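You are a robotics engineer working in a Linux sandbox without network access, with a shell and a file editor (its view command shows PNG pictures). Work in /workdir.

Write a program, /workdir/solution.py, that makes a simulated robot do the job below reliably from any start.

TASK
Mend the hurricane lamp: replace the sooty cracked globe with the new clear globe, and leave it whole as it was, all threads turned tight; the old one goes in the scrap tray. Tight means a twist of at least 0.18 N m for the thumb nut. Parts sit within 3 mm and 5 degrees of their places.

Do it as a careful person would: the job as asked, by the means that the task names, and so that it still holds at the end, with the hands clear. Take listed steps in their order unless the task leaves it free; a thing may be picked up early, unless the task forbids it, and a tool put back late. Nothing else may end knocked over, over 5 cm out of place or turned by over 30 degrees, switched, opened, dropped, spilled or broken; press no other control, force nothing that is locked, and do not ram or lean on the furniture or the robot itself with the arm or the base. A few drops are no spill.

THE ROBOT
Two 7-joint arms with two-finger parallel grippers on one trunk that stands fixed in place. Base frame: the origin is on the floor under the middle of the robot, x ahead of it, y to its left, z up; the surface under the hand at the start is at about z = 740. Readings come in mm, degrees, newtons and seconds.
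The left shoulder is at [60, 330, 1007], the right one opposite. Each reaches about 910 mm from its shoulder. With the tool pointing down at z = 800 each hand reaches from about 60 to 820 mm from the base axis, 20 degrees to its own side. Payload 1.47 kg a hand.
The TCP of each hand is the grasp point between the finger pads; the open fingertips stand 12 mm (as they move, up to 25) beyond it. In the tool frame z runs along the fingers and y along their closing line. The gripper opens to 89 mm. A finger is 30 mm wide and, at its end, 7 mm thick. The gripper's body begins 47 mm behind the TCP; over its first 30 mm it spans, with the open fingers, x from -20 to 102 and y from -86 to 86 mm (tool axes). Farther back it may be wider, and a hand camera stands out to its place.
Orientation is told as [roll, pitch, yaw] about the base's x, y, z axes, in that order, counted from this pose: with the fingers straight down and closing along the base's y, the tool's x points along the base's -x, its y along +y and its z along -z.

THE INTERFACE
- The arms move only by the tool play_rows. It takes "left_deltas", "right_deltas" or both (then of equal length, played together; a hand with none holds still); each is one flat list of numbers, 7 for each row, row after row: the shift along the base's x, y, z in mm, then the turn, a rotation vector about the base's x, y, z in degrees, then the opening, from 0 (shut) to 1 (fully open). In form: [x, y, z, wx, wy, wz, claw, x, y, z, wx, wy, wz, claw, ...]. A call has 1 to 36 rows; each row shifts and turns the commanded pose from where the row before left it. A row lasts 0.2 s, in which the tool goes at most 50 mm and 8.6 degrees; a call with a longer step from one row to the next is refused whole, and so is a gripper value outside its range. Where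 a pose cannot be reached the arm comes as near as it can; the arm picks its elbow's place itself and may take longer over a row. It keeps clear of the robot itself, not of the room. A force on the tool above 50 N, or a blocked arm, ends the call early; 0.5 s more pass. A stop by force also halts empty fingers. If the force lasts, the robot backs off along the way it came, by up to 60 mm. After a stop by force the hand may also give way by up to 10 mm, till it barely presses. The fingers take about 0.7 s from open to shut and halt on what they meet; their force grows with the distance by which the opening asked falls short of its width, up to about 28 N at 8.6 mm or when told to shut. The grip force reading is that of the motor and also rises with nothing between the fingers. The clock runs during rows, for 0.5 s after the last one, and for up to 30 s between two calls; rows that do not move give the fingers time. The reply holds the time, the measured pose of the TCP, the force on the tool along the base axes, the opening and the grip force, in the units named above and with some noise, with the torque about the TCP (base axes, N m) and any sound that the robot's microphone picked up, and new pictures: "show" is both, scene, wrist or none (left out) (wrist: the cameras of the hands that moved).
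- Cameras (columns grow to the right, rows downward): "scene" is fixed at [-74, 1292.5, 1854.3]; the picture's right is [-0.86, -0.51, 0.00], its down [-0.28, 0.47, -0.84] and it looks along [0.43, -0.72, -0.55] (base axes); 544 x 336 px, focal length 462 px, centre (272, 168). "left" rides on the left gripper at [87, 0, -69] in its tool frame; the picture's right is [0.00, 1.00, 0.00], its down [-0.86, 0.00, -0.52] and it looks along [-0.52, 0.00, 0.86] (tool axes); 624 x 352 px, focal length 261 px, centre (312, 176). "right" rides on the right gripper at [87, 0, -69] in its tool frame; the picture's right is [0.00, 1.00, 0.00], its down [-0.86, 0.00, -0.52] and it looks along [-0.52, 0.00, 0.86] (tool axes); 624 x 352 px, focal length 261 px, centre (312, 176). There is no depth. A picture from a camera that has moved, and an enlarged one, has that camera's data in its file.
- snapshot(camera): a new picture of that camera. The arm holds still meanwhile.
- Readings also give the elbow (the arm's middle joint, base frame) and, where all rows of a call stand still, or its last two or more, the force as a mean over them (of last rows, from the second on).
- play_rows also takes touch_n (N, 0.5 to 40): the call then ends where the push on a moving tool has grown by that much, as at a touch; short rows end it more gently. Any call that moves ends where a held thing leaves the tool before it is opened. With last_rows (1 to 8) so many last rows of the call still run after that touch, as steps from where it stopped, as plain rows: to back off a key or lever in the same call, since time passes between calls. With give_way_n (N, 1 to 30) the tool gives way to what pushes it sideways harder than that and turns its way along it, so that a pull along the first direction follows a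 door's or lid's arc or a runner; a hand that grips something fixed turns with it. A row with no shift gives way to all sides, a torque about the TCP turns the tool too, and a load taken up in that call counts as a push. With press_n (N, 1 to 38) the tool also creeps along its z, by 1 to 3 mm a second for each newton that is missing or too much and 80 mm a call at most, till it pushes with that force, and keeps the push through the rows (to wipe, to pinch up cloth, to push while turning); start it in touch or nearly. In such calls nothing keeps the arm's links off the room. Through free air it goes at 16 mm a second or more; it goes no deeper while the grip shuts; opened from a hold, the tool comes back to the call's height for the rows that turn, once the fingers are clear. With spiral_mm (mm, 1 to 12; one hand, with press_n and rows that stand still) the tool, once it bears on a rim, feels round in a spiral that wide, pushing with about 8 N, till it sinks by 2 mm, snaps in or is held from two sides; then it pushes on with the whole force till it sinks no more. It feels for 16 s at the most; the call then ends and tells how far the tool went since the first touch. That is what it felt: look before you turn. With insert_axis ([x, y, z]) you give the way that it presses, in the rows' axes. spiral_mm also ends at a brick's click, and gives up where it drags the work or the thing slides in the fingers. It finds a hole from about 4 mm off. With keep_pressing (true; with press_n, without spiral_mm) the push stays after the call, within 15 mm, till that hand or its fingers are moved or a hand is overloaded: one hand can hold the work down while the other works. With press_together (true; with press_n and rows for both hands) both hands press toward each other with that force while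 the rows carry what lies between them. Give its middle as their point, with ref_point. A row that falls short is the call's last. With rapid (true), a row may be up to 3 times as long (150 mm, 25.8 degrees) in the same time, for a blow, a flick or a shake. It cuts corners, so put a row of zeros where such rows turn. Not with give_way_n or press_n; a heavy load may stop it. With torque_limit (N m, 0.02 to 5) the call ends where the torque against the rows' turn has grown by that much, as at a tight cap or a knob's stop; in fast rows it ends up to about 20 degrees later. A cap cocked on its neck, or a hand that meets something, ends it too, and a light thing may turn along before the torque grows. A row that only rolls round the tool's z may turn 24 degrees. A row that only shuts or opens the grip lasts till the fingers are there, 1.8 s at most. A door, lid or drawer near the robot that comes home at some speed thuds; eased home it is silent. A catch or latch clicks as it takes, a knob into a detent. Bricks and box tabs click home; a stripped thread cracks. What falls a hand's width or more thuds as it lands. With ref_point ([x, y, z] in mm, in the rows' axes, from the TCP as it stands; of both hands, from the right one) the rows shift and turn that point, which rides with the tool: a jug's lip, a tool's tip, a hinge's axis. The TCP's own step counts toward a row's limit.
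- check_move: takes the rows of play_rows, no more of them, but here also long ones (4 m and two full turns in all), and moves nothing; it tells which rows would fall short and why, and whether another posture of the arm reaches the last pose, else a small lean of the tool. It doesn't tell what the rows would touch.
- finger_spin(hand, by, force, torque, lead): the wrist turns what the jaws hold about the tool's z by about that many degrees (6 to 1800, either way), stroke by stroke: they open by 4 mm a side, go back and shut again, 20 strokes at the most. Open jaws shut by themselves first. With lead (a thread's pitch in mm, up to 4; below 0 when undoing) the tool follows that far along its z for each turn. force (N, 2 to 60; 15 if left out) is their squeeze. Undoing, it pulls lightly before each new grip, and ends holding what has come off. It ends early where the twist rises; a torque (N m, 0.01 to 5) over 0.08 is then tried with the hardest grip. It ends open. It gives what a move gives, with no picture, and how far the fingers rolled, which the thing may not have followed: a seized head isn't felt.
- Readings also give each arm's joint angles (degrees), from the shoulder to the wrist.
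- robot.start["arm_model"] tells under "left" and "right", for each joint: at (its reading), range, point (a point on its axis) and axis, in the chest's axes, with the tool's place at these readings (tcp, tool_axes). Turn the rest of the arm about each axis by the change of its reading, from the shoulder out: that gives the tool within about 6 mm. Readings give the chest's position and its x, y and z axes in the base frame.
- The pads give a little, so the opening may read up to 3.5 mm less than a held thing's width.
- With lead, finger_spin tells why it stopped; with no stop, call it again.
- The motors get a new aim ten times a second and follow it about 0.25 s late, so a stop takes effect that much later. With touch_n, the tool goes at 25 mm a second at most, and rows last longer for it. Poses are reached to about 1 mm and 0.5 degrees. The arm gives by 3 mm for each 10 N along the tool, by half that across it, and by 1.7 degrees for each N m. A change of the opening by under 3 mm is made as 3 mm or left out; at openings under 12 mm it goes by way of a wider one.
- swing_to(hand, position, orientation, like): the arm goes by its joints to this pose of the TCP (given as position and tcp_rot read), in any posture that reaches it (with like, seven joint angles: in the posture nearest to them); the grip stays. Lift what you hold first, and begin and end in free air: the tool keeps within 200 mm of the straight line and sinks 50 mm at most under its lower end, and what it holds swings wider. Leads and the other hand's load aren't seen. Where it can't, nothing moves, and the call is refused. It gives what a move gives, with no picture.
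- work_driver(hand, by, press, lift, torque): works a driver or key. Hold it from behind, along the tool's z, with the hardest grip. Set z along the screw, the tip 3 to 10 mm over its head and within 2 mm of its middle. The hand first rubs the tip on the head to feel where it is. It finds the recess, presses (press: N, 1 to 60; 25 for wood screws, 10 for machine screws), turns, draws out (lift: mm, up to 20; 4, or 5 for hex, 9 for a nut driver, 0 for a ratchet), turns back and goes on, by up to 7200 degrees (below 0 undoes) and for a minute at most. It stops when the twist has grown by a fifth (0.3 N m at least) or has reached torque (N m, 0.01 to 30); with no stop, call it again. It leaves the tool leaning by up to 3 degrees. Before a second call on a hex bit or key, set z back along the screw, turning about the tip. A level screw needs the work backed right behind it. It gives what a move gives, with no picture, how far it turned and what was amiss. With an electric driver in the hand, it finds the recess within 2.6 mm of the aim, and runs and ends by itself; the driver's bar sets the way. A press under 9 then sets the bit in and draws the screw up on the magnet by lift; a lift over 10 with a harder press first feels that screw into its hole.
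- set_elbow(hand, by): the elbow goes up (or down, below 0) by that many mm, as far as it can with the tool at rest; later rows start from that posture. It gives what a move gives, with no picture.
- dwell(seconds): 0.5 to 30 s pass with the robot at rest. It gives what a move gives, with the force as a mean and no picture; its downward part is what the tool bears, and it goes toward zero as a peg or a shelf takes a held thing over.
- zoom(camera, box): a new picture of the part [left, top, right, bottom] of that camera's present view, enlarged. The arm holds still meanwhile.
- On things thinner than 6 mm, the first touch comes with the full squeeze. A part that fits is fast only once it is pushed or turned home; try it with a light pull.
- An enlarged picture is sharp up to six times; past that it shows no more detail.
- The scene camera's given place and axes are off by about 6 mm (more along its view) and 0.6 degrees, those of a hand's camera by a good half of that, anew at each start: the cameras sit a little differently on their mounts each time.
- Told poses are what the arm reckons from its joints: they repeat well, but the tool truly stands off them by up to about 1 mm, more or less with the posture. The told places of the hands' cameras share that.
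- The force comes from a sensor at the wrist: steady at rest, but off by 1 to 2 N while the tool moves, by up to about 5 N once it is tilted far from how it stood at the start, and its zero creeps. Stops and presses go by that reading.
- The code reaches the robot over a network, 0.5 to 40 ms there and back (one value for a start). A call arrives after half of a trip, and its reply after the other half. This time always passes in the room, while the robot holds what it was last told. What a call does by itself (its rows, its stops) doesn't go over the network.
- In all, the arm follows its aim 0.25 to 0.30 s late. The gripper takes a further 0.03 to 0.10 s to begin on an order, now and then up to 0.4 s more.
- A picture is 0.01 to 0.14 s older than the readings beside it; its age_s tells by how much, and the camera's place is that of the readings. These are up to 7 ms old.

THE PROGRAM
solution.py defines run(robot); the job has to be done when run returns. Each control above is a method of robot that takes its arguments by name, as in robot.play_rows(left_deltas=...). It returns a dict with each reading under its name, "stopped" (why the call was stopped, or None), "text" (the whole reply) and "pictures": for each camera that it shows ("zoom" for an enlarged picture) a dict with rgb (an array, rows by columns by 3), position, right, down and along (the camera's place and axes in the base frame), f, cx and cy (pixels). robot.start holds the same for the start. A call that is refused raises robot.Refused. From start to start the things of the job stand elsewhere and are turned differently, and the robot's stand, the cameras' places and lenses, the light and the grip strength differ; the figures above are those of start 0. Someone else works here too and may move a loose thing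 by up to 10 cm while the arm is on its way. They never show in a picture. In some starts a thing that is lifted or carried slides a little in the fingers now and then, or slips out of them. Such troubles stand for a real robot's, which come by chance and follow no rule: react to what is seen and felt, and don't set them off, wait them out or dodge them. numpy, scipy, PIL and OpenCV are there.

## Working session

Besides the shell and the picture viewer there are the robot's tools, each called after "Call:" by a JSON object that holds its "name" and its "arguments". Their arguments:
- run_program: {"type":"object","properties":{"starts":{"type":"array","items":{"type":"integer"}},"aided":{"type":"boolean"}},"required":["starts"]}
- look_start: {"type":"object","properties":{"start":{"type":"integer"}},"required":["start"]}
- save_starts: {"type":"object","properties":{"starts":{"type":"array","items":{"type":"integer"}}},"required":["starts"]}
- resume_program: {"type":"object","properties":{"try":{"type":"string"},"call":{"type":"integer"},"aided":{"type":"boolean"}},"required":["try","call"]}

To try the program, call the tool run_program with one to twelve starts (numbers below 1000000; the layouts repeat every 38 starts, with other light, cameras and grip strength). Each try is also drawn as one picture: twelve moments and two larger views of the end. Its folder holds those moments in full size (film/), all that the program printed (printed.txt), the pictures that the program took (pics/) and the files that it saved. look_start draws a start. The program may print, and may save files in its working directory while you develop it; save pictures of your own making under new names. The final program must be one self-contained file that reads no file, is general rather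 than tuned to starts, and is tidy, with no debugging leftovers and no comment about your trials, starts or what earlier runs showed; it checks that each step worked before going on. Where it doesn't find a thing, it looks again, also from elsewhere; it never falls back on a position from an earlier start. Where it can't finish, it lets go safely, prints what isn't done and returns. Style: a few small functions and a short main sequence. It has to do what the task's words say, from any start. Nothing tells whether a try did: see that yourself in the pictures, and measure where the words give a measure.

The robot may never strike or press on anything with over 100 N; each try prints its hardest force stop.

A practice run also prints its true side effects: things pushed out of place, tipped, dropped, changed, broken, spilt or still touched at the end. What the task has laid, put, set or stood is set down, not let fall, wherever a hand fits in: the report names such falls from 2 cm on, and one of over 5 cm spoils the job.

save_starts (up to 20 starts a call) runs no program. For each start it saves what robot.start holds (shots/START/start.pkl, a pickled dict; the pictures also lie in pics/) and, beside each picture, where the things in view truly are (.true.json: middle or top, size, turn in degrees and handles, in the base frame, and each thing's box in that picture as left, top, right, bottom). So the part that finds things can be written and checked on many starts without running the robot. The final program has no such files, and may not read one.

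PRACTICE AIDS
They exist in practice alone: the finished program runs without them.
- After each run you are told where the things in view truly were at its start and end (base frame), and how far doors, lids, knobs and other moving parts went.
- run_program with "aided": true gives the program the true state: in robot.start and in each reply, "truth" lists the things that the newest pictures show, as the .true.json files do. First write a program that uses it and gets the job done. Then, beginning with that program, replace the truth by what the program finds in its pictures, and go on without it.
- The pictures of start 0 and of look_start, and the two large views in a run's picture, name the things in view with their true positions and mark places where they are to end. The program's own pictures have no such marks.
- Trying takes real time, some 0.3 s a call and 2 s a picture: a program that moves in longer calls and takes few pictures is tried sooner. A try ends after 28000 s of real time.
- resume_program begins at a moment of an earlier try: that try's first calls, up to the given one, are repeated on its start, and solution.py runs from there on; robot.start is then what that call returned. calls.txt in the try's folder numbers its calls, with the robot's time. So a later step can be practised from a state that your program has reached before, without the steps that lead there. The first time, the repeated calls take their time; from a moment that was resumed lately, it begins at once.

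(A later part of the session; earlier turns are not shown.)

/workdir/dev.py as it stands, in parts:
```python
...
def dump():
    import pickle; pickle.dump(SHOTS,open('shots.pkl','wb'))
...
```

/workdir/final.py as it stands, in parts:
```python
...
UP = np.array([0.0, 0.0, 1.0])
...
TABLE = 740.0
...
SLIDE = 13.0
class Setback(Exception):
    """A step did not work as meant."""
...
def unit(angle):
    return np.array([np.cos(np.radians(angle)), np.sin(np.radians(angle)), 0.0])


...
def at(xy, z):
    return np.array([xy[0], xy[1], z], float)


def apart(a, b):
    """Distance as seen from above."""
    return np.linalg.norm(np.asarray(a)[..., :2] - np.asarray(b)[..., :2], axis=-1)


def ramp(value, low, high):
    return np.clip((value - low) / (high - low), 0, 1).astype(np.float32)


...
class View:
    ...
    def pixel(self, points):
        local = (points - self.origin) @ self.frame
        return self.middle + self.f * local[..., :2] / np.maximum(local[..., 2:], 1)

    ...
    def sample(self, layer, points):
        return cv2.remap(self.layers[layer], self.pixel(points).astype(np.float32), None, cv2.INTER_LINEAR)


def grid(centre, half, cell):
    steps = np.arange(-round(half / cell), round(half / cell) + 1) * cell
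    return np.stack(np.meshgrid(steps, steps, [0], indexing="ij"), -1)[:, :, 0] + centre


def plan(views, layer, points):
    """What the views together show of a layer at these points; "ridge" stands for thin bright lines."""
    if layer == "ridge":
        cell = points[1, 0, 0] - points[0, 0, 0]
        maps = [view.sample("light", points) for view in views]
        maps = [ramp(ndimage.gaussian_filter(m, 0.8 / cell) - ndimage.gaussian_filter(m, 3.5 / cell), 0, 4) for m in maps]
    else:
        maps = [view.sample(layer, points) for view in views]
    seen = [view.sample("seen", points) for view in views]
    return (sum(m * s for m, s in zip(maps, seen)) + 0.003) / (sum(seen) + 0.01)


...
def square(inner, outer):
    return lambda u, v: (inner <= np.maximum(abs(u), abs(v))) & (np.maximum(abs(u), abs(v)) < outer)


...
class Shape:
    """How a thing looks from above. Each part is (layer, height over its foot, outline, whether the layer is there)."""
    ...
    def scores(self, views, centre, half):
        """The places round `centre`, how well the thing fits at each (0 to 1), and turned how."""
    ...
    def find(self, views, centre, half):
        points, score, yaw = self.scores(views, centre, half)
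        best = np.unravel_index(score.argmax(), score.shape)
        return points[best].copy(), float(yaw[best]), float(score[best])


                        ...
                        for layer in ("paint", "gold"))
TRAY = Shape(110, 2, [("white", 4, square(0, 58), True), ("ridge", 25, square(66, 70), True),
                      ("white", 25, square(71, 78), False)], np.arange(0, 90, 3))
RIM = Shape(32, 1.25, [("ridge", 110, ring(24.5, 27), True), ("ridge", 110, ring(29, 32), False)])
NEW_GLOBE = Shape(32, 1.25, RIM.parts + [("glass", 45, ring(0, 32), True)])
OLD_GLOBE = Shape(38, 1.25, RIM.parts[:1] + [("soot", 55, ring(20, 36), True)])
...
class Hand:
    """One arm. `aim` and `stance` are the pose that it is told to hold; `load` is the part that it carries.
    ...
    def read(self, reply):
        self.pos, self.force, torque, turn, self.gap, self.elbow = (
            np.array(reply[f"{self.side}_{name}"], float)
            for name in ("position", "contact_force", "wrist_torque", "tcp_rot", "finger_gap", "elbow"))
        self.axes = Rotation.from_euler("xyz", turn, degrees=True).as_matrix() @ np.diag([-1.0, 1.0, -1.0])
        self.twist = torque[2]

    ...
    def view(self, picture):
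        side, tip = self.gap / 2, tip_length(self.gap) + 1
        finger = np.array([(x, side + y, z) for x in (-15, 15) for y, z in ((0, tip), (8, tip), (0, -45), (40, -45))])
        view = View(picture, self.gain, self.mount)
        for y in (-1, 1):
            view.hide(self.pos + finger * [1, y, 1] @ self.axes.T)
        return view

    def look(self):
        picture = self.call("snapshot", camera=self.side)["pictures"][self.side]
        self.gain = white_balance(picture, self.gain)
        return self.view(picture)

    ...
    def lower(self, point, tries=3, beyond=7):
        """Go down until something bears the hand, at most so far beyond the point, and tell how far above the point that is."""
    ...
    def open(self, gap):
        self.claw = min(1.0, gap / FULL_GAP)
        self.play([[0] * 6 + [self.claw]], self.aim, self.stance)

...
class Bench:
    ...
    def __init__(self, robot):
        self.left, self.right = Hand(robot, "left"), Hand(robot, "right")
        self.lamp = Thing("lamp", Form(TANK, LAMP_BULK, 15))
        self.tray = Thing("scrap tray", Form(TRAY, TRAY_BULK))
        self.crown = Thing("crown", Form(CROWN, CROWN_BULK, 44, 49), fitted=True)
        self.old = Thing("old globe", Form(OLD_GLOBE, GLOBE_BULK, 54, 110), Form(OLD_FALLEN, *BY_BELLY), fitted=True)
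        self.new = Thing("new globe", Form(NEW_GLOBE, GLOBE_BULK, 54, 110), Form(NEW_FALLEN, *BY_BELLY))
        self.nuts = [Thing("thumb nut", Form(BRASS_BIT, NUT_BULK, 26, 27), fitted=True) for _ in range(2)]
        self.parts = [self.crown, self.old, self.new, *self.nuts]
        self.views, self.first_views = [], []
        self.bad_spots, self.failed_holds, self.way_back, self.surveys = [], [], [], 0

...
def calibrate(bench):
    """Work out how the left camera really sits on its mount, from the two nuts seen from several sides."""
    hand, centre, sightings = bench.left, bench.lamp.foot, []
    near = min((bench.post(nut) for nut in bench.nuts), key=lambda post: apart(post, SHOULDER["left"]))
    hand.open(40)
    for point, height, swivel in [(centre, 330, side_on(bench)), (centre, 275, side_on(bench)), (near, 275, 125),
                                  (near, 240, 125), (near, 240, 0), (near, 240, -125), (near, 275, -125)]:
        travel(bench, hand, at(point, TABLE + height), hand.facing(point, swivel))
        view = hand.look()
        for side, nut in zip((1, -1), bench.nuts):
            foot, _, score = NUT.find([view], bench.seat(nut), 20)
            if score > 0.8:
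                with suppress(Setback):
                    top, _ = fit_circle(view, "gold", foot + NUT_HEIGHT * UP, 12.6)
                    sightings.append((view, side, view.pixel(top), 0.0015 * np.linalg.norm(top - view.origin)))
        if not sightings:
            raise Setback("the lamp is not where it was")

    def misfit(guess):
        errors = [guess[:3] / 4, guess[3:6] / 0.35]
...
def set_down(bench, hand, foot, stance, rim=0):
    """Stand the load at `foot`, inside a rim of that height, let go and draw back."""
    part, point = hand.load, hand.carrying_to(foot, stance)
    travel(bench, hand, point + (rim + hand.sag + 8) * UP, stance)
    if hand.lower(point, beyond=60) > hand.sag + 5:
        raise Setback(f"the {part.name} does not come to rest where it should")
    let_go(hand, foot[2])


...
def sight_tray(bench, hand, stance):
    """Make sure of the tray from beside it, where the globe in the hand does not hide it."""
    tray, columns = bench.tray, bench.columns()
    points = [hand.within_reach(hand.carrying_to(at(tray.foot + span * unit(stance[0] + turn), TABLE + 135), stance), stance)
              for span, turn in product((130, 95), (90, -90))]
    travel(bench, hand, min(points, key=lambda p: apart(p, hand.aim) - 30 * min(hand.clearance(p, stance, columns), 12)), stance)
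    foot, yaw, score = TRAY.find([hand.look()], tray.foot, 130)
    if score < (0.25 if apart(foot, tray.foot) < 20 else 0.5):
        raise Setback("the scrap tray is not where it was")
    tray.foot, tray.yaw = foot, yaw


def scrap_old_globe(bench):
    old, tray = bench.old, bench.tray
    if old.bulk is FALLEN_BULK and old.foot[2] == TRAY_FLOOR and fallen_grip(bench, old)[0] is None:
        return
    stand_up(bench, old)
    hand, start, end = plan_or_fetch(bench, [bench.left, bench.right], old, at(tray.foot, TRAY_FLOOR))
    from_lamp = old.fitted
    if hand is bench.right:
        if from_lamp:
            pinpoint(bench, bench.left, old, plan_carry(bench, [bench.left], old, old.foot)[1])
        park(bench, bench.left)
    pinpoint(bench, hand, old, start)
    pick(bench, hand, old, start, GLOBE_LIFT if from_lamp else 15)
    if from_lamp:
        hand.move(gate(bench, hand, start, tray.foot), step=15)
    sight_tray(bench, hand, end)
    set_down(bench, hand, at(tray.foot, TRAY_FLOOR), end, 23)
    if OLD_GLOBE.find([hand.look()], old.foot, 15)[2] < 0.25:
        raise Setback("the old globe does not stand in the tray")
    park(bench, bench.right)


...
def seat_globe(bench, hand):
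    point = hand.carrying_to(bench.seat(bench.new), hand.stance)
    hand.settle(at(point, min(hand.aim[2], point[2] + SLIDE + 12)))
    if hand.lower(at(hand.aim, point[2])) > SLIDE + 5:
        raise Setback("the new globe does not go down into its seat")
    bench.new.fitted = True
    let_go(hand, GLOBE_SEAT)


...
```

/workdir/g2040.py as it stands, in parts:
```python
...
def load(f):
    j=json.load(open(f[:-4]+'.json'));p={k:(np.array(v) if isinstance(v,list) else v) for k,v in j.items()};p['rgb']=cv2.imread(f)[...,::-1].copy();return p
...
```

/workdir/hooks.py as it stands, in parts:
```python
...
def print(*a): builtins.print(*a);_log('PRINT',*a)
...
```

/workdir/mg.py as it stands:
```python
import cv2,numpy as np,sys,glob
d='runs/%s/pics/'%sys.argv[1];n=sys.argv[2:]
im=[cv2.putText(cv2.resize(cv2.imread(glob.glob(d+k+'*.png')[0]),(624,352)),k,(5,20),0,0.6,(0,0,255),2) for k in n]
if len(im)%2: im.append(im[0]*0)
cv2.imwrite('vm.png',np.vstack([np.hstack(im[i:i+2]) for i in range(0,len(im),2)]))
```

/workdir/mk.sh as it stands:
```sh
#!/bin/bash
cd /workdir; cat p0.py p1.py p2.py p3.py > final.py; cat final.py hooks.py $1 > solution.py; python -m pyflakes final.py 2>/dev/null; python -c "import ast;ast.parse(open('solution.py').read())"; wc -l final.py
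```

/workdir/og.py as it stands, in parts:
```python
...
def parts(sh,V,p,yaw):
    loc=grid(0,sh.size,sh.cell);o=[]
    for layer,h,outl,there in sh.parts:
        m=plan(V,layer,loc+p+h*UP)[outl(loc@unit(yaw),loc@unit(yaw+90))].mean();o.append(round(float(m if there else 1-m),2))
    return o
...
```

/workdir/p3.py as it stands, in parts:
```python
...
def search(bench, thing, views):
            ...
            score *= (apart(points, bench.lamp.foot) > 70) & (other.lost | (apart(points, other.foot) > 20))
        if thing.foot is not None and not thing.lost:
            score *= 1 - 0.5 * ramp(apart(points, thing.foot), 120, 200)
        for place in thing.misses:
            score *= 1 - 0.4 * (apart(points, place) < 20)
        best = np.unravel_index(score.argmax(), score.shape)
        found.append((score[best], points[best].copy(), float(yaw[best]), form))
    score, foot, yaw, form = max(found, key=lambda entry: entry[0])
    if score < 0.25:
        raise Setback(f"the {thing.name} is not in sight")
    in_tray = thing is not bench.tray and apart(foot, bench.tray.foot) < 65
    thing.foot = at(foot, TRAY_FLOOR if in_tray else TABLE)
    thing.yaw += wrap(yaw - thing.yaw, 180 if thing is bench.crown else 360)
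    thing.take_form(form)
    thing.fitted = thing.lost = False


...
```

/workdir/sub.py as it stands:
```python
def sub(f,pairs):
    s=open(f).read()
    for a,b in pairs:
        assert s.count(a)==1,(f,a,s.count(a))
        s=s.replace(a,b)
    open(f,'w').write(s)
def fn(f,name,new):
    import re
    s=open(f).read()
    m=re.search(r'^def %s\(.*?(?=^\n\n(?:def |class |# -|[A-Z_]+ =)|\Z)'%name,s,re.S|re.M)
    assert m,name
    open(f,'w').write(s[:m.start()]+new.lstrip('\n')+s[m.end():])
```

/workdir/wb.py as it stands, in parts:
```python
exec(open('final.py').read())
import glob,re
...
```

```bash
cd /workdir && ls runs/088_start2045/pics/*.png | xargs -n1 basename | sed 's/.png//' | tr '\n' ' '; cat > tr.py <<'E'
exec(open('final.py').read())
import pickle,glob
def mkview(s):
    p=dict(s['pic']);p['rgb']=cv2.imdecode(p['rgb'],1);h=Hand.__new__(Hand);h.gap,h.pos,h.axes,h.gain,h.mount=s['gap'],s['pos'],s['axes'],s['gain'],s['mount'];return h.view(p)
A=[];B=[]
for f in sorted(glob.glob('runs/0[4-7]*/shots.pkl')):
    S=pickle.load(open(f,'rb'));tray=None
    for k,s in enumerate(S):
        for t in s['truth'] or []:
            if t['name']=='scrap tray': tray=at(t.get('centre',t.get('top')),TABLE)
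        if tray is None or s['zoom']: continue
        if s['tag'] in('scrap_old_globe','scrap_old_globe/sight_tray'):
            p,y,sc=TRAY.find([mkview(s)],tray,130);e=apart(p,tray)
            (A if s['tag']=='scrap_old_globe' else B).append((sc,e))
            if e>8 or sc<0.25 and s['tag']!='scrap_old_globe' or sc<0.12: print(f[5:18],k,s['tag'][-10:],s['side'],round(sc,2),round(e))
for X in(A,B): print(len(X),np.percentile(X,[0,5,25,50,95,100],axis=0).round(2).T)
E
timeout 550 python tr.py
```

```text
000_left 000_right 000_scene 006_left 008_left 011_left 013_left 019_left 022_left 025_left 027_left 030_left 032_left 035_left 038_left 039_zoom 056_left 057_zoom 072_left 073_zoom 100_left 101_zoom 179_left 180_zoom 248_left 249_zoom 270_left 279_right 289_right 307_left 309_left 311_left 313_left 322_right 332_right 349_left 351_left 353_left 355_left 364_right 373_right 382_right 388_left 389_zoom 394_left 395_zoom 404_left 414_left 415_zoom 420_left 428_left 429_zoom 430_left 431_zoom 442_left 443_zoom 449_left 450_zoom 458_left 459_zoom 484_left 485_zoom 494_left 495_zoom 516_left 517_zoom 531_left 532_zoom 603_left 604_zoom 617_left 618_zoom 698_left 699_zoom 049_start125/ 58 sight_tray right 0.65 8
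049_start126/ 25 _old_globe left 0.25 11
049_start133/ 26 _old_globe right 0.26 12
059_start140/ 24 sight_tray left 0.41 14
059_start145/ 28 _old_globe right 0.24 29
059_start148/ 24 sight_tray left 0.52 12
060_start145/ 30 _old_globe right 0.22 29
060_start153/ 28 sight_tray left 0.43 15
060_start160/ 25 sight_tray right 0.57 12
061_start159/ 25 sight_tray right 0.52 17
061_start159/ 26 _old_globe right 0.19 17
061_start164/ 25 _old_globe left 0.3 13
061_start170/ 30 _old_globe right 0.29 20
062_start174/ 27 sight_tray right 0.53 14
062_start174/ 28 _old_globe right 0.2 15
062_start199/ 25 _old_globe left 0.25 12
063_start185/ 24 sight_tray left 0.62 14
063_start185/ 25 _old_globe left 0.27 14
063_start186/ 27 _old_globe left 0.27 10
063_start191/ 25 _old_globe left 0.29 15
071_start1026 26 _old_globe right 0.11 4
071_start1027 25 _old_globe left 0.28 13
071_start1028 25 _old_globe left 0.25 11
071_start1031 31 sight_tray right 0.31 20
071_start1033 25 sight_tray right 0.59 12
071_start1035 27 _old_globe left 0.27 12
072_start1037 26 _old_globe right 0.26 16
072_start1038 25 _old_globe left 0.31 13
072_start1044 33 sight_tray right 0.46 16
072_start1044 34 _old_globe right 0.26 27
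072_start1060 24 sight_tray left 0.52 13
072_start1060 25 _old_globe left 0.21 28
113 [[ 0.11  0.22  0.27  0.31  0.41  0.46]
 [ 0.    0.    0.    2.   16.16 29.12]]
115 [[ 0.31  0.36  0.47  0.53  0.73  0.76]
 [ 0.    0.    0.    2.   14.04 20.  ]]
```

```bash
cd /workdir && python mg.py 088_start2045 279 289 332 373 382 311
```

```text
(no output)
```

View /workdir/vm.png

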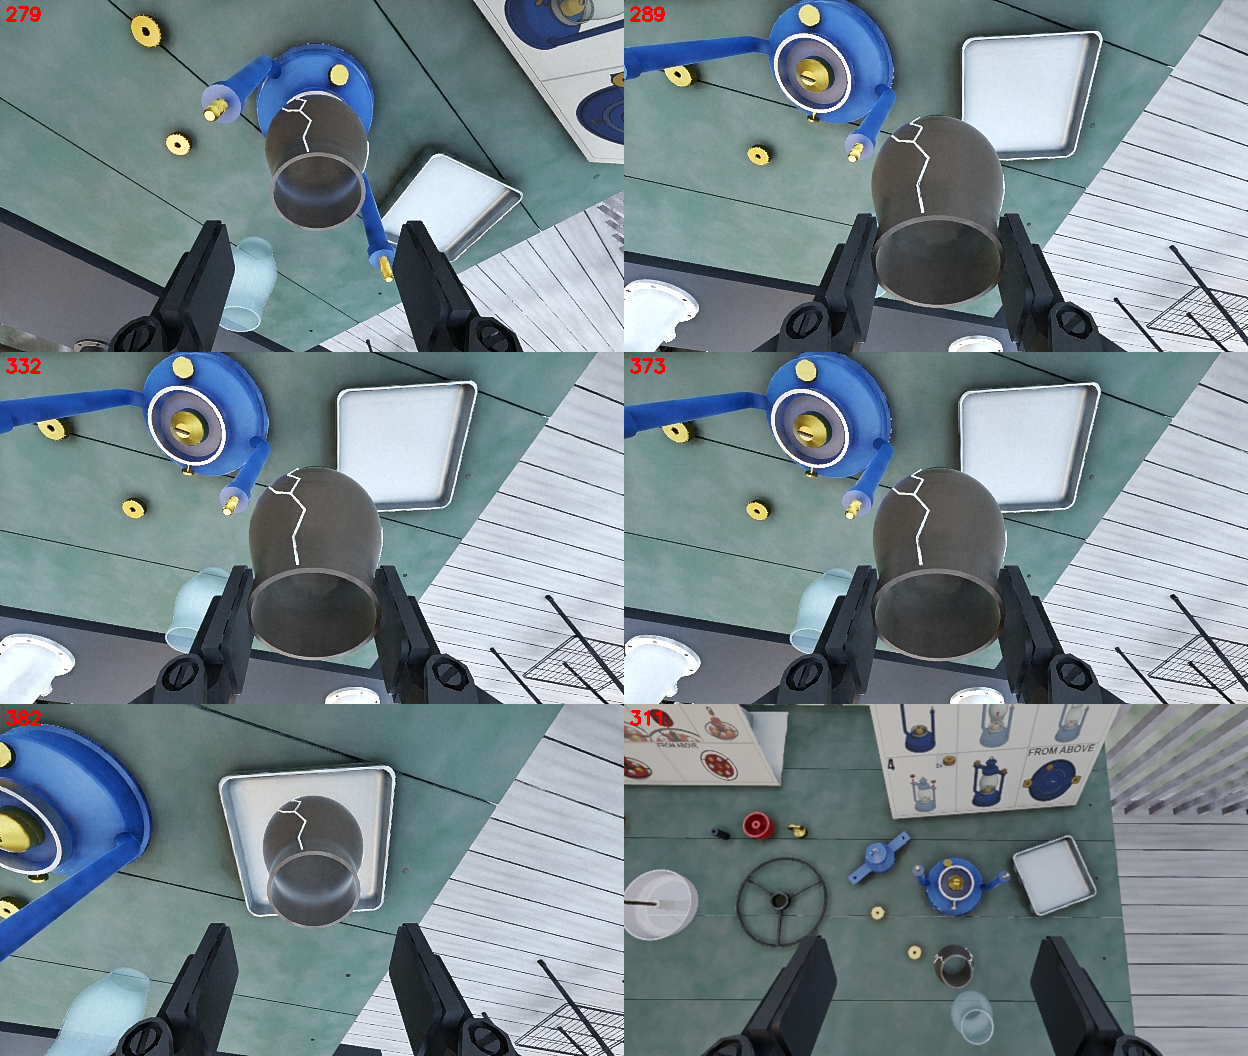

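```bash
cd /workdir && cat > tr2.py <<'E'
exec(open('final.py').read())
import pickle,glob
D=[]
for f in sorted(glob.glob('runs/0[3-7]*/shots.pkl')):
    S=pickle.load(open(f,'rb'));tray=None
    if not S or S[0]['tag']!='survey': continue
    for k,s in enumerate(S):
        for t in s['truth'] or []:
            if t['name']=='scrap tray': tray=at(t.get('centre',t.get('top')),TABLE);yaw=t['yaw'];tt=t
        if tray is None or s['zoom']: continue
        s.pop('truth')
        if s['tag'] in('scrap_old_globe','scrap_old_globe/sight_tray'): D.append((f[5:18],'after' if s['tag']=='scrap_old_globe' else 'sight',[s],tray,yaw))
        if s['tag']=='survey' and k>=3 and all(x['tag']=='survey' for x in S[k-3:k+1]) and (k+1==len(S) or S[k+1]['tag']!='survey'):
            D.append((f[5:18],'survey',[dict(x,mount=S[-1]['mount'],truth=None) for x in S[k-3:k+1]],tray,yaw))
print(tt,len(D));pickle.dump(D,open('trays.pkl','wb'))
E
python tr2.py; ls -la trays.pkl; cat > tr3.py <<'E'
exec(open('final.py').read())
import pickle
def mkview(s):
    p=dict(s['pic']);p['rgb']=cv2.imdecode(p['rgb'],1);h=Hand.__new__(Hand);h.gap,h.pos,h.axes,h.gain,h.mount=s['gap'],s['pos'],s['axes'],s['gain'],s['mount'];v=h.view(p);v.raw=p['rgb'];return v
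D=pickle.load(open('trays.pkl','rb'))
if __name__=='__main__':
  T=[]
  for name,kind,ss,tray,yaw in D:
    if kind=='sight' and name[4:] in('start140/','start153/','start159/','start174/','start1031','start1044','start150/','start151/') and len(T)<8:
        V=[mkview(s) for s in ss];L=grid(0,100,1);P=tray+L[...,:1]*unit(yaw)+L[...,1:2]*unit(yaw+90)
        a=cv2.remap(V[0].raw,V[0].pixel(P+25*UP).astype(np.float32),None,cv2.INTER_LINEAR)
        G=grid(tray+25*UP,100,1)
        b=[V[0].sample('white',P+25*UP),V[0].sample('bare',P+25*UP),plan(V,'ridge',G)]
        col=np.vstack([a]+[np.dstack([x*255]*3).astype(np.uint8) for x in b])
        for o in(0,201,402): cv2.rectangle(col,(32,32+o),(168,168+o),(255,0,0),1)
        T.append(col)
  cv2.imwrite('vm.png',np.hstack(T)[...,::-1])
E
python tr3.py
```

```text
{'name': 'scrap tray', 'centre': [658.0, -76.0, 752.0], 'size': [140.0, 140.0, 25.0], 'yaw': -50.0, 'tilt': 0, 'foot_top_z': [740.0, 765.0]} 624
-rw-r--r-- 1 agent agent 521052538 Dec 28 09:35 trays.pkl
```

View /workdir/vm.png

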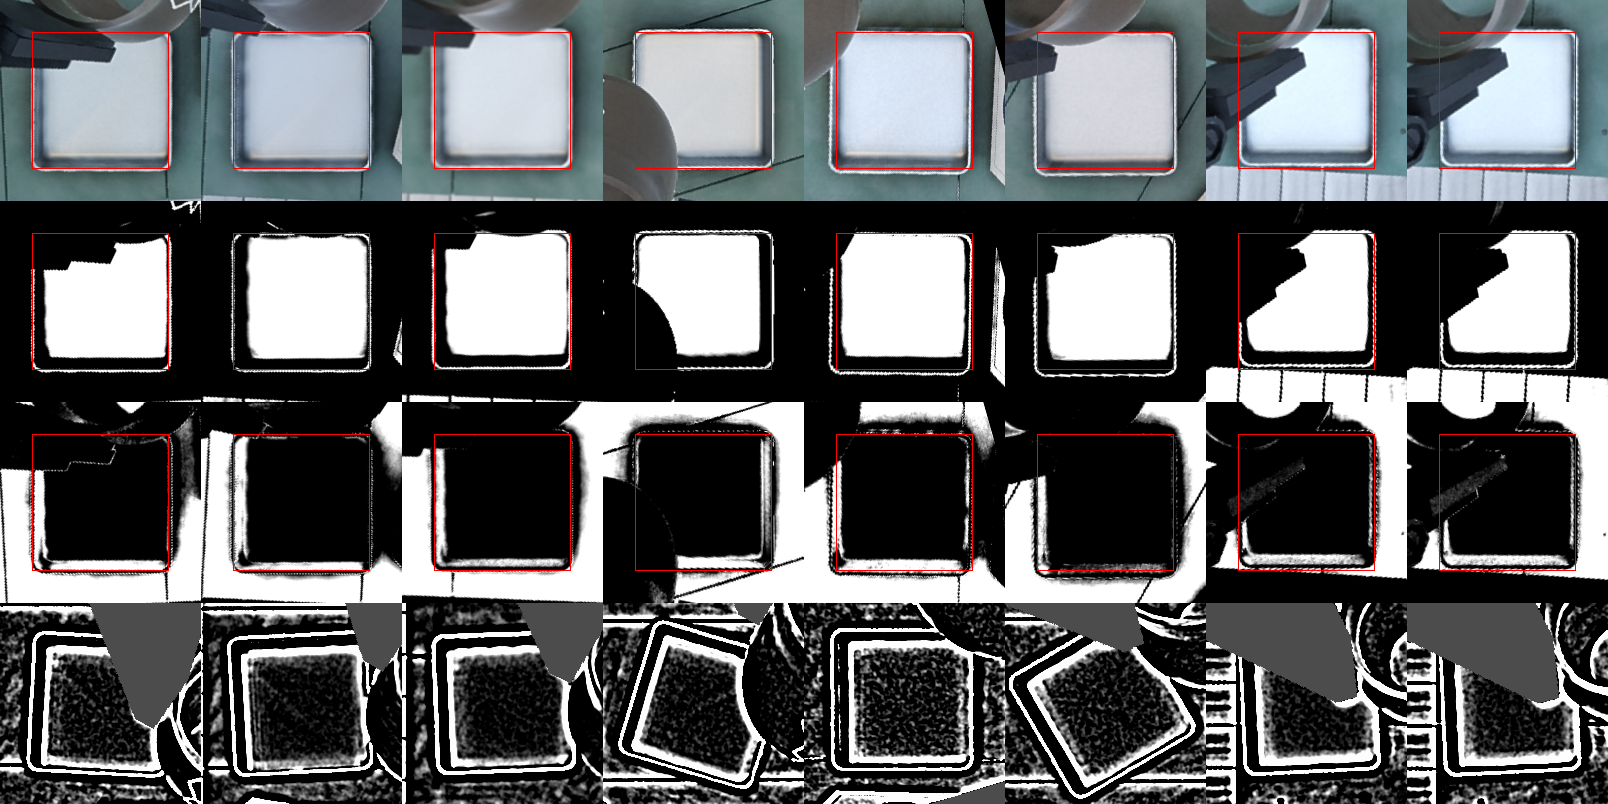

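```bash
cd /workdir && cat > tr4.py <<'E'
__name__='x'
exec(open('tr3.py').read())
_plan=plan
def plan(views,layer,points):
    if layer.startswith('wire'):
        cell = points[1, 0, 0] - points[0, 0, 0];lo,hi=dict(wire=(8,30),wire2=(15,50))[layer]
        maps=[ramp(ndimage.white_tophat(v.sample('light',points),round(9/cell)),lo,hi) for v in views];seen=[v.sample('seen',points) for v in views]
        return (sum(m * s for m, s in zip(maps, seen)) + 0.003) / (sum(seen) + 0.01)
    return _plan(views,layer,points)
Y=np.arange(0,90,3)
S={'now':TRAY,
 'wire':Shape(110,2,[("white",4,square(0,58),True),("wire",25,square(66,70),True),("white",25,square(71,78),False)],Y),
 'both':Shape(110,2,TRAY.parts+[("wire",25,square(66,70),True)],Y),
 'wall':Shape(110,2,TRAY.parts+[("white",25,square(58,64),False)],Y),
 'wide':Shape(110,2,TRAY.parts[:2]+[("white",25,square(71,78),False),("ridge",25,square(72,88),False)],Y)}
R={}
for i,(name,kind,ss,tray,yaw) in enumerate(D):
    if kind=='survey' and i%3: continue
    V=[mkview(s) for s in ss]
    for n,sh in S.items():
        P,sc,_=sh.scores(V,tray,130);d=apart(P,tray);b=sc.argmax()
        R.setdefault((kind,n),[]).append((sc.max(),d.ravel()[b],sc[d<4].max()/sc.max(),sc[d>25].max()/sc.max()))
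for k,X in sorted(R.items()):
    X=np.array(X);print(k,len(X),'score',np.percentile(X[:,0],[0,5,50]).round(2),'err',np.percentile(X[:,1],[50,90,97,100]).round(),'prior',np.percentile(X[:,2],[0,3]).round(2),'far',np.percentile(X[:,3],[50,97,100]).round(2))
E
timeout 560 python tr4.py
```

```text
(no output)
```

```bash
cd /workdir; sed -i "s/if kind=='survey' and i%3: continue/if kind=='survey' and i%9 or kind=='after' and i%2 or kind=='sight' and name<'049': continue/" tr4.py && sed -i 's/^R={}/R={};import time;t0=time.time()/; s/^    V=\[mkview(s) for s in ss\]/    if time.time()-t0>400: print("cut",i);break\n    V=[mkview(s) for s in ss]/' tr4.py && timeout 560 python tr4.py
```

```text
('after', 'both') 75 score [0.06 0.1  0.17] err [ 2.  4.  6. 10.] prior [0.3 0.5] far [0.36 0.65 0.7 ]
('after', 'now') 75 score [0.2  0.22 0.29] err [ 2. 14. 25. 29.] prior [0.66 0.69] far [0.71 0.98 1.  ]
('after', 'wall') 75 score [0.14 0.18 0.23] err [ 4. 15. 26. 29.] prior [0.48 0.6 ] far [0.76 1.   1.  ]
('after', 'wide') 75 score [0.15 0.16 0.22] err [ 2. 12. 25. 29.] prior [0.66 0.66] far [0.66 0.99 1.  ]
('after', 'wire') 75 score [0.15 0.2  0.29] err [ 2.  4.  6. 10.] prior [0.43 0.72] far [0.46 0.62 0.68]
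('sight', 'both') 99 score [0.15 0.17 0.28] err [2. 4. 6. 8.] prior [0.28 0.42] far [0.28 0.43 0.53]
('sight', 'now') 99 score [0.31 0.35 0.54] err [ 2. 12. 15. 20.] prior [0.56 0.68] far [0.65 0.85 0.93]
('sight', 'wall') 99 score [0.21 0.27 0.35] err [ 2. 11. 15. 28.] prior [0.44 0.6 ] far [0.61 0.85 1.  ]
('sight', 'wide') 99 score [0.23 0.28 0.42] err [ 2. 13. 17. 20.] prior [0.54 0.68] far [0.61 0.85 0.95]
('sight', 'wire') 99 score [0.3  0.32 0.49] err [2. 4. 6. 8.] prior [0.41 0.61] far [0.38 0.6  0.62]
('survey', 'both') 38 score [0.15 0.16 0.33] err [2. 6. 7. 7.] prior [0.24 0.3 ] far [0.22 0.36 0.4 ]
('survey', 'now') 38 score [0.33 0.37 0.67] err [2. 6. 7. 7.] prior [0.48 0.61] far [0.5  0.65 0.77]
('survey', 'wall') 38 score [0.17 0.17 0.31] err [ 2.  6. 19. 38.] prior [0.41 0.52] far [0.55 0.91 1.  ]
('survey', 'wide') 38 score [0.27 0.3  0.56] err [2. 6. 7. 7.] prior [0.45 0.58] far [0.46 0.62 0.67]
('survey', 'wire') 38 score [0.2  0.23 0.43] err [3. 6. 7. 9.] prior [0.42 0.49] far [0.35 0.49 0.57]
```

```bash
cd /workdir && python - <<'E'
from sub import sub,fn
fn('p1.py','plan','''def plan(views, layer, points):
    """What the views together show of a layer at these points; "ridge" is a bright line or edge, "line" only the former."""
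    cell = points[1, 0, 0] - points[0, 0, 0]
    maps = [view.sample("light" if layer in ("ridge", "line") else layer, points) for view in views]
    if layer == "ridge":
        maps = [ramp(ndimage.gaussian_filter(m, 0.8 / cell) - ndimage.gaussian_filter(m, 3.5 / cell), 0, 4) for m in maps]
    elif layer == "line":
        maps = [ramp(ndimage.white_tophat(m, round(9 / cell)), 8, 30) for m in maps]
    seen = [view.sample("seen", points) for view in views]
    return (sum(m * s for m, s in zip(maps, seen)) + 0.003) / (sum(seen) + 0.01)
''')
sub('p1.py',[('''TRAY = Shape(110, 2, [("white", 4, square(0, 58), True), ("ridge", 25, square(66, 70), True),
                      ("white", 25, square(71, 78), False)], np.arange(0, 90, 3))
''','''TRAY, TRAY_CLOSE_BY = (Shape(110, 2, [("white", 4, square(0, 58), True), (rim, 25, square(66, 70), True),
                                      ("white", 25, square(71, 78), False)], np.arange(0, 90, 3)) for rim in ("ridge", "line"))
''')])
sub('p3.py',[('''    foot, yaw, score = TRAY.find([hand.look()], tray.foot, 130)
    if score < (0.25 if apart(foot, tray.foot) < 20 else 0.5):
''','''    foot, yaw, score = TRAY_CLOSE_BY.find([hand.look()], tray.foot, 130)
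    if score < (0.2 if apart(foot, tray.foot) < 20 else 0.35):
'''),
('''    if OLD_GLOBE.find([hand.look()], old.foot, 15)[2] < 0.25:
''','''    view = hand.look()
    foot, _, score = OLD_GLOBE.find([view], old.foot, 15)
    if score < 0.25 or apart(TRAY_CLOSE_BY.find([view], foot, 130)[0], foot) > 45:
'''),
("    if hand.lower(point, beyond=60) > hand.sag + 5:","    if hand.lower(point, beyond=60) > hand.sag + SLIDE + 5:"),
("    if hand.lower(at(hand.aim, point[2])) > SLIDE + 5:\n        raise Setback(\"the new globe does not go","    if hand.lower(at(hand.aim, point[2])) > 2 * SLIDE + 5:\n        raise Setback(\"the new globe does not go")])
E
./mk.sh; cp final.py solution.py; grep -n 'plan(' p?.py | grep -v "def "; cat > tr5.py <<'E'
__name__='x'
exec(open('tr3.py').read())
import time;t0=time.time();X=[]
for i,(name,kind,ss,tray,yaw) in enumerate(D):
    if kind!='sight' or name<'059' : continue
    if time.time()-t0>300: break
    V=[mkview(s) for s in ss]
    P,sc,_=TRAY_CLOSE_BY.scores(V,tray,230);d=apart(P,tray)
    X.append((sc[d<12].max(),sc[d>30].max(),sc[d>70].max()))
print(len(X),np.percentile(X,[0,5,50,95,100],axis=0).round(2).T)
E
timeout 500 python tr5.py
```

```text
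1509 final.py
p1.py:122:        maps = [plan(views, layer, points + height * UP) for layer, height, _, _ in self.parts]
p3.py:311:        return plan(bench.views, "blue", grid(seat + 47 * UP, 12, 3)).mean() > 0.75
85 [[0.3  0.32 0.48 0.63 0.67]
 [0.12 0.14 0.17 0.21 0.23]
 [0.07 0.07 0.09 0.14 0.18]]
```

```bash
cd /workdir && rm trays.pkl; python - <<'E'
from sub import sub,fn
sub('p3.py',[("    if score < (0.2 if apart(foot, tray.foot) < 20 else 0.35):","    if score < 0.25:")])
E
./mk.sh
```

```text
1509 final.py
```

Call:
{"name": "run_program", "arguments": {"starts": [2040,2046,2030,2045,1025,1060,200,201,202,203,204,205], "aided": true}}

```text
start 2040: the program ran to its end; ended at 914 s after 567 calls; force stops 0; side effects: none; picture: runs/090_start2040/film.png
truly, at the start (base frame, mm): lamp tank middle [588.0, 301.0, 831.0], turned -114.0 degrees; clear globe middle [547.0, -67.0, 795.0], turned 11.0 degrees; lamp crown middle [588.0, 301.0, 934.0], turned -114.0 degrees; thumb nut middle [615.0, 363.0, 918.0], turned -114.0 degrees; thumb nut middle [561.0, 238.0, 918.0], turned -114.0 degrees; sooty cracked globe middle [588.0, 301.0, 851.0], turned -114.0 degrees; scrap tray top [749.0, -53.0, 744.0], turned -93.0 degrees; perch ring middle [665.0, 570.0, 746.0], turned -90.0 degrees
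truly, at the end (base frame, mm): lamp tank middle [594.0, 290.0, 831.0], turned -123.0 degrees; clear globe middle [593.0, 291.0, 851.0], turned 66.0 degrees; lamp crown middle [594.0, 290.0, 934.0], turned -123.0 degrees; thumb nut middle [631.0, 347.0, 918.0], turned -8.0 degrees; thumb nut middle [557.0, 233.0, 918.0], turned 31.0 degrees; sooty cracked globe middle [747.0, -55.0, 799.0], turned 171.0 degrees
The lamp is mended.

start 2046: the program ran to its end; ended at 1049 s after 627 calls; force stops 0; side effects: none; picture: runs/090_start2046/film.png
truly, at the start (base frame, mm): lamp tank middle [559.0, 273.0, 831.0], turned -85.0 degrees; clear globe middle [606.0, 121.0, 795.0], turned -77.0 degrees; lamp crown middle [559.0, 273.0, 934.0], turned -85.0 degrees; thumb nut middle [553.0, 341.0, 918.0], turned -85.0 degrees; thumb nut middle [565.0, 205.0, 918.0], turned -85.0 degrees; sooty cracked globe middle [559.0, 273.0, 851.0], turned -85.0 degrees; scrap tray top [794.0, 56.0, 744.0], turned -103.0 degrees
truly, at the end (base frame, mm): lamp tank middle [559.0, 272.0, 831.0], turned -83.0 degrees; clear globe middle [559.0, 272.0, 851.0], turned -51.0 degrees; lamp crown middle [559.0, 272.0, 934.0], turned -83.0 degrees; thumb nut middle [550.0, 339.0, 918.0], turned 51.0 degrees; thumb nut middle [567.0, 204.0, 918.0], turned 9.0 degrees; sooty cracked globe middle [797.0, 54.0, 799.0], turned -55.0 degrees
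fit new globe: the new globe slipped out of the fingers
The lamp is mended.

start 2030: the program ran to its end; ended at 1002 s after 610 calls; force stops 0; side effects: none; picture: runs/090_start2030/film.png
truly, at the start (base frame, mm): lamp tank middle [553.0, 185.0, 831.0], turned -63.0 degrees; clear globe middle [763.0, 126.0, 795.0], turned -142.0 degrees; lamp crown middle [553.0, 185.0, 934.0], turned -63.0 degrees; thumb nut middle [522.0, 246.0, 918.0], turned -63.0 degrees; thumb nut middle [584.0, 125.0, 918.0], turned -63.0 degrees; sooty cracked globe middle [553.0, 185.0, 851.0], turned -63.0 degrees; scrap tray top [727.0, -50.0, 744.0], turned -67.0 degrees
truly, at the end (base frame, mm): lamp tank middle [550.0, 187.0, 831.0], turned -70.0 degrees; clear globe middle [549.0, 186.0, 851.0], turned -160.0 degrees; lamp crown middle [550.0, 187.0, 934.0], turned -70.0 degrees; thumb nut middle [526.0, 250.0, 918.0], turned 76.0 degrees; thumb nut middle [573.0, 123.0, 918.0], turned 61.0 degrees; sooty cracked globe middle [724.0, -49.0, 799.0], turned -65.0 degrees; scrap tray top [727.0, -50.0, 744.0], turned -67.0 degrees
start nut: a stud is not in sight
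The lamp is mended.

start 2045: the program ran to its end; ended at 945 s after 569 calls; force stops 0; side effects: none; picture: runs/090_start2045/film.png
truly, at the start (base frame, mm): lamp tank middle [597.0, 44.0, 831.0], turned -96.0 degrees; clear globe middle [378.0, -46.0, 795.0], turned 136.0 degrees; lamp crown middle [597.0, 44.0, 934.0], turned -96.0 degrees; thumb nut middle [604.0, 112.0, 918.0], turned -96.0 degrees; thumb nut middle [590.0, -24.0, 918.0], turned -96.0 degrees; sooty cracked globe middle [597.0, 44.0, 851.0], turned -96.0 degrees; scrap tray top [623.0, -166.0, 744.0], turned -70.0 degrees
truly, at the end (base frame, mm): lamp tank middle [597.0, 48.0, 831.0], turned -98.0 degrees; clear globe middle [596.0, 48.0, 851.0], turned 126.0 degrees; lamp crown middle [597.0, 48.0, 934.0], turned -98.0 degrees; thumb nut middle [606.0, 116.0, 918.0], turned 116.0 degrees; thumb nut middle [587.0, -19.0, 918.0], turned 62.0 degrees; sooty cracked globe middle [627.0, -167.0, 799.0], turned -125.0 degrees; scrap tray top [623.0, -166.0, 744.0], turned -70.0 degrees; perch ring middle [565.0, 420.0, 746.0], turned -90.0 degrees; feeder dish middle [555.0, 660.0, 800.0], turned -90.0 degrees
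The lamp is mended.

start 1025: the program ran to its end; ended at 891 s after 551 calls; force stops 0; side effects: none; picture: runs/090_start1025/film.png
truly, at the start (base frame, mm): lamp tank middle [673.0, 292.0, 831.0], turned -73.0 degrees; clear globe middle [693.0, 134.0, 795.0], turned -5.0 degrees; lamp crown middle [673.0, 292.0, 934.0], turned -73.0 degrees; thumb nut middle [654.0, 357.0, 918.0], turned -73.0 degrees; thumb nut middle [693.0, 227.0, 918.0], turned -73.0 degrees; sooty cracked globe middle [673.0, 292.0, 851.0], turned -73.0 degrees; scrap tray top [741.0, -6.0, 744.0], turned -88.0 degrees
truly, at the end (base frame, mm): lamp tank middle [681.0, 287.0, 831.0], turned -71.0 degrees; clear globe middle [681.0, 287.0, 851.0], turned 6.0 degrees; lamp crown middle [681.0, 287.0, 934.0], turned -71.0 degrees; thumb nut middle [659.0, 352.0, 918.0], turned 49.0 degrees; thumb nut middle [703.0, 223.0, 918.0], turned -174.0 degrees; sooty cracked globe middle [743.0, -8.0, 799.0], turned -62.0 degrees; scrap tray top [741.0, -6.0, 744.0], turned -88.0 degrees
The lamp is mended.

start 1060: the program ran to its end; ended at 1058 s after 659 calls; force stops 0; side effects: none; picture: runs/090_start1060/film.png
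truly, at the start (base frame, mm): lamp tank middle [417.0, 201.0, 831.0], turned -44.0 degrees; clear globe middle [383.0, 39.0, 795.0], turned -93.0 degrees; lamp crown middle [417.0, 201.0, 934.0], turned -44.0 degrees; thumb nut middle [368.0, 248.0, 918.0], turned -44.0 degrees; thumb nut middle [466.0, 154.0, 918.0], turned -44.0 degrees; sooty cracked globe middle [417.0, 201.0, 851.0], turned -44.0 degrees; scrap tray top [604.0, -49.0, 744.0], turned -74.0 degrees; scrap tray middle [604.0, -49.0, 752.0], turned -74.0 degrees
truly, at the end (base frame, mm): lamp tank middle [417.0, 203.0, 831.0], turned -44.0 degrees; clear globe middle [418.0, 203.0, 851.0], turned -76.0 degrees; lamp crown middle [417.0, 203.0, 934.0], turned -44.0 degrees; thumb nut middle [368.0, 250.0, 918.0], turned -98.0 degrees; thumb nut middle [466.0, 156.0, 918.0], turned 110.0 degrees; sooty cracked globe middle [607.0, -50.0, 799.0], turned -53.0 degrees; scrap tray top [604.0, -49.0, 744.0], turned -74.0 degrees
remove nut: the thumb nut slipped out of the fingers
The lamp is mended.

start 200: the program ran to its end; ended at 907 s after 557 calls; force stops 0; side effects: none; picture: runs/090_start200/film.png
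truly, at the start (base frame, mm): lamp tank middle [671.0, 214.0, 831.0], turned -107.0 degrees; clear globe middle [569.0, 37.0, 795.0], turned 75.0 degrees; lamp crown middle [671.0, 214.0, 934.0], turned -107.0 degrees; thumb nut middle [691.0, 279.0, 918.0], turned -107.0 degrees; thumb nut middle [652.0, 148.0, 918.0], turned -107.0 degrees; sooty cracked globe middle [671.0, 214.0, 851.0], turned -107.0 degrees; scrap tray top [785.0, 3.0, 744.0], turned -81.0 degrees
truly, at the end (base frame, mm): lamp tank middle [676.0, 209.0, 831.0], turned -108.0 degrees; clear globe middle [676.0, 209.0, 851.0], turned 40.0 degrees; lamp crown middle [676.0, 209.0, 934.0], turned -108.0 degrees; thumb nut middle [697.0, 274.0, 918.0], turned 39.0 degrees; thumb nut middle [655.0, 145.0, 918.0], turned 141.0 degrees; sooty cracked globe middle [786.0, 1.0, 799.0], turned -177.0 degrees
The lamp is mended.

start 201: the program ran to its end; ended at 1068 s after 685 calls; force stops 0; side effects: none; picture: runs/090_start201/film.png
truly, at the start (base frame, mm): lamp tank middle [644.0, 119.0, 831.0], turned -114.0 degrees; clear globe middle [637.0, -75.0, 795.0], turned 126.0 degrees; lamp crown middle [644.0, 119.0, 934.0], turned -114.0 degrees; thumb nut middle [672.0, 181.0, 918.0], turned -114.0 degrees; thumb nut middle [616.0, 57.0, 918.0], turned -114.0 degrees; sooty cracked globe middle [644.0, 119.0, 851.0], turned -114.0 degrees; scrap tray top [788.0, -123.0, 744.0], turned -87.0 degrees
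truly, at the end (base frame, mm): lamp tank middle [634.0, 120.0, 831.0], turned -112.0 degrees; clear globe middle [633.0, 120.0, 851.0], turned 89.0 degrees; lamp crown middle [634.0, 120.0, 934.0], turned -112.0 degrees; thumb nut middle [660.0, 183.0, 918.0], turned 9.0 degrees; thumb nut middle [608.0, 57.0, 918.0], turned 18.0 degrees; sooty cracked globe middle [791.0, -118.0, 799.0], turned -128.0 degrees
start nut: the thumb nut does not go down over the stud
The lamp is mended.

start 202: the program ran to its end; ended at 882 s after 570 calls; force stops 0; side effects: none; picture: runs/090_start202/film.png
truly, at the start (base frame, mm): lamp tank middle [583.0, 227.0, 831.0], turned -63.0 degrees; clear globe middle [445.0, 11.0, 795.0], turned 164.0 degrees; lamp crown middle [583.0, 227.0, 934.0], turned -63.0 degrees; thumb nut middle [552.0, 287.0, 918.0], turned -63.0 degrees; thumb nut middle [613.0, 166.0, 918.0], turned -63.0 degrees; sooty cracked globe middle [583.0, 227.0, 851.0], turned -63.0 degrees; scrap tray top [658.0, -18.0, 744.0], turned 66.0 degrees; scrap tray middle [658.0, -18.0, 752.0], turned 66.0 degrees
truly, at the end (base frame, mm): lamp tank middle [580.0, 228.0, 831.0], turned -61.0 degrees; clear globe middle [579.0, 227.0, 851.0], turned 180.0 degrees; lamp crown middle [580.0, 228.0, 934.0], turned -61.0 degrees; thumb nut middle [547.0, 287.0, 918.0], turned 84.0 degrees; thumb nut middle [613.0, 168.0, 918.0], turned 73.0 degrees; sooty cracked globe middle [658.0, -18.0, 799.0], turned -67.0 degrees; scrap tray top [658.0, -18.0, 744.0], turned 66.0 degrees
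The lamp is mended.

start 203: the program ran to its end; ended at 898 s after 557 calls; force stops 0; side effects: none; picture: runs/090_start203/film.png
truly, at the start (base frame, mm): lamp tank middle [573.0, 140.0, 831.0], turned -88.0 degrees; clear globe middle [514.0, -69.0, 795.0], turned -61.0 degrees; lamp crown middle [573.0, 140.0, 934.0], turned -88.0 degrees; thumb nut middle [571.0, 208.0, 918.0], turned -88.0 degrees; thumb nut middle [575.0, 72.0, 918.0], turned -88.0 degrees; sooty cracked globe middle [573.0, 140.0, 851.0], turned -88.0 degrees; scrap tray top [678.0, -47.0, 744.0], turned -99.0 degrees
truly, at the end (base frame, mm): lamp tank middle [569.0, 145.0, 831.0], turned -88.0 degrees; clear globe middle [570.0, 144.0, 851.0], turned -64.0 degrees; lamp crown middle [569.0, 145.0, 934.0], turned -88.0 degrees; thumb nut middle [567.0, 213.0, 918.0], turned -44.0 degrees; thumb nut middle [572.0, 77.0, 918.0], turned 61.0 degrees; sooty cracked globe middle [678.0, -47.0, 799.0], turned -65.0 degrees; scrap tray top [678.0, -47.0, 744.0], turned -99.0 degrees; perch ring middle [615.0, 520.0, 746.0], turned -90.0 degrees
The lamp is mended.

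start 204: the program ran to its end; ended at 911 s after 564 calls; force stops 0; side effects: none; picture: runs/090_start204/film.png
truly, at the start (base frame, mm): lamp tank middle [554.0, 176.0, 831.0], turned -6.0 degrees; clear globe middle [551.0, 26.0, 795.0], turned -34.0 degrees; lamp crown middle [554.0, 176.0, 934.0], turned -6.0 degrees; thumb nut middle [486.0, 183.0, 918.0], turned -6.0 degrees; thumb nut middle [621.0, 169.0, 918.0], turned -6.0 degrees; sooty cracked globe middle [554.0, 176.0, 851.0], turned -6.0 degrees; scrap tray top [716.0, -25.0, 744.0], turned -66.0 degrees
truly, at the end (base frame, mm): lamp tank middle [557.0, 179.0, 831.0], turned -3.0 degrees; clear globe middle [558.0, 180.0, 851.0], turned -20.0 degrees; lamp crown middle [557.0, 179.0, 934.0], turned -3.0 degrees; thumb nut middle [489.0, 183.0, 918.0], turned 78.0 degrees; thumb nut middle [625.0, 175.0, 918.0], turned 114.0 degrees; sooty cracked globe middle [719.0, -27.0, 799.0], turned -15.0 degrees; perch ring middle [615.0, 570.0, 746.0], turned -90.0 degrees
The lamp is mended.

start 205: the program ran to its end; ended at 892 s after 567 calls; force stops 0; side effects: none; picture: runs/090_start205/film.png
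truly, at the start (base frame, mm): lamp tank middle [599.0, 216.0, 831.0], turned -29.0 degrees; clear globe middle [579.0, -23.0, 795.0], turned -86.0 degrees; lamp crown middle [599.0, 216.0, 934.0], turned -29.0 degrees; thumb nut middle [540.0, 249.0, 918.0], turned -29.0 degrees; thumb nut middle [658.0, 182.0, 918.0], turned -29.0 degrees; sooty cracked globe middle [599.0, 216.0, 851.0], turned -29.0 degrees; scrap tray top [742.0, 4.0, 744.0], turned 15.0 degrees
truly, at the end (base frame, mm): lamp tank middle [601.0, 220.0, 831.0], turned -36.0 degrees; clear globe middle [602.0, 219.0, 851.0], turned -71.0 degrees; lamp crown middle [601.0, 220.0, 934.0], turned -36.0 degrees; thumb nut middle [546.0, 259.0, 918.0], turned 122.0 degrees; thumb nut middle [656.0, 180.0, 918.0], turned 118.0 degrees; sooty cracked globe middle [745.0, 1.0, 799.0], turned -42.0 degrees; scrap tray top [742.0, 4.0, 744.0], turned 15.0 degrees
The lamp is mended.
```

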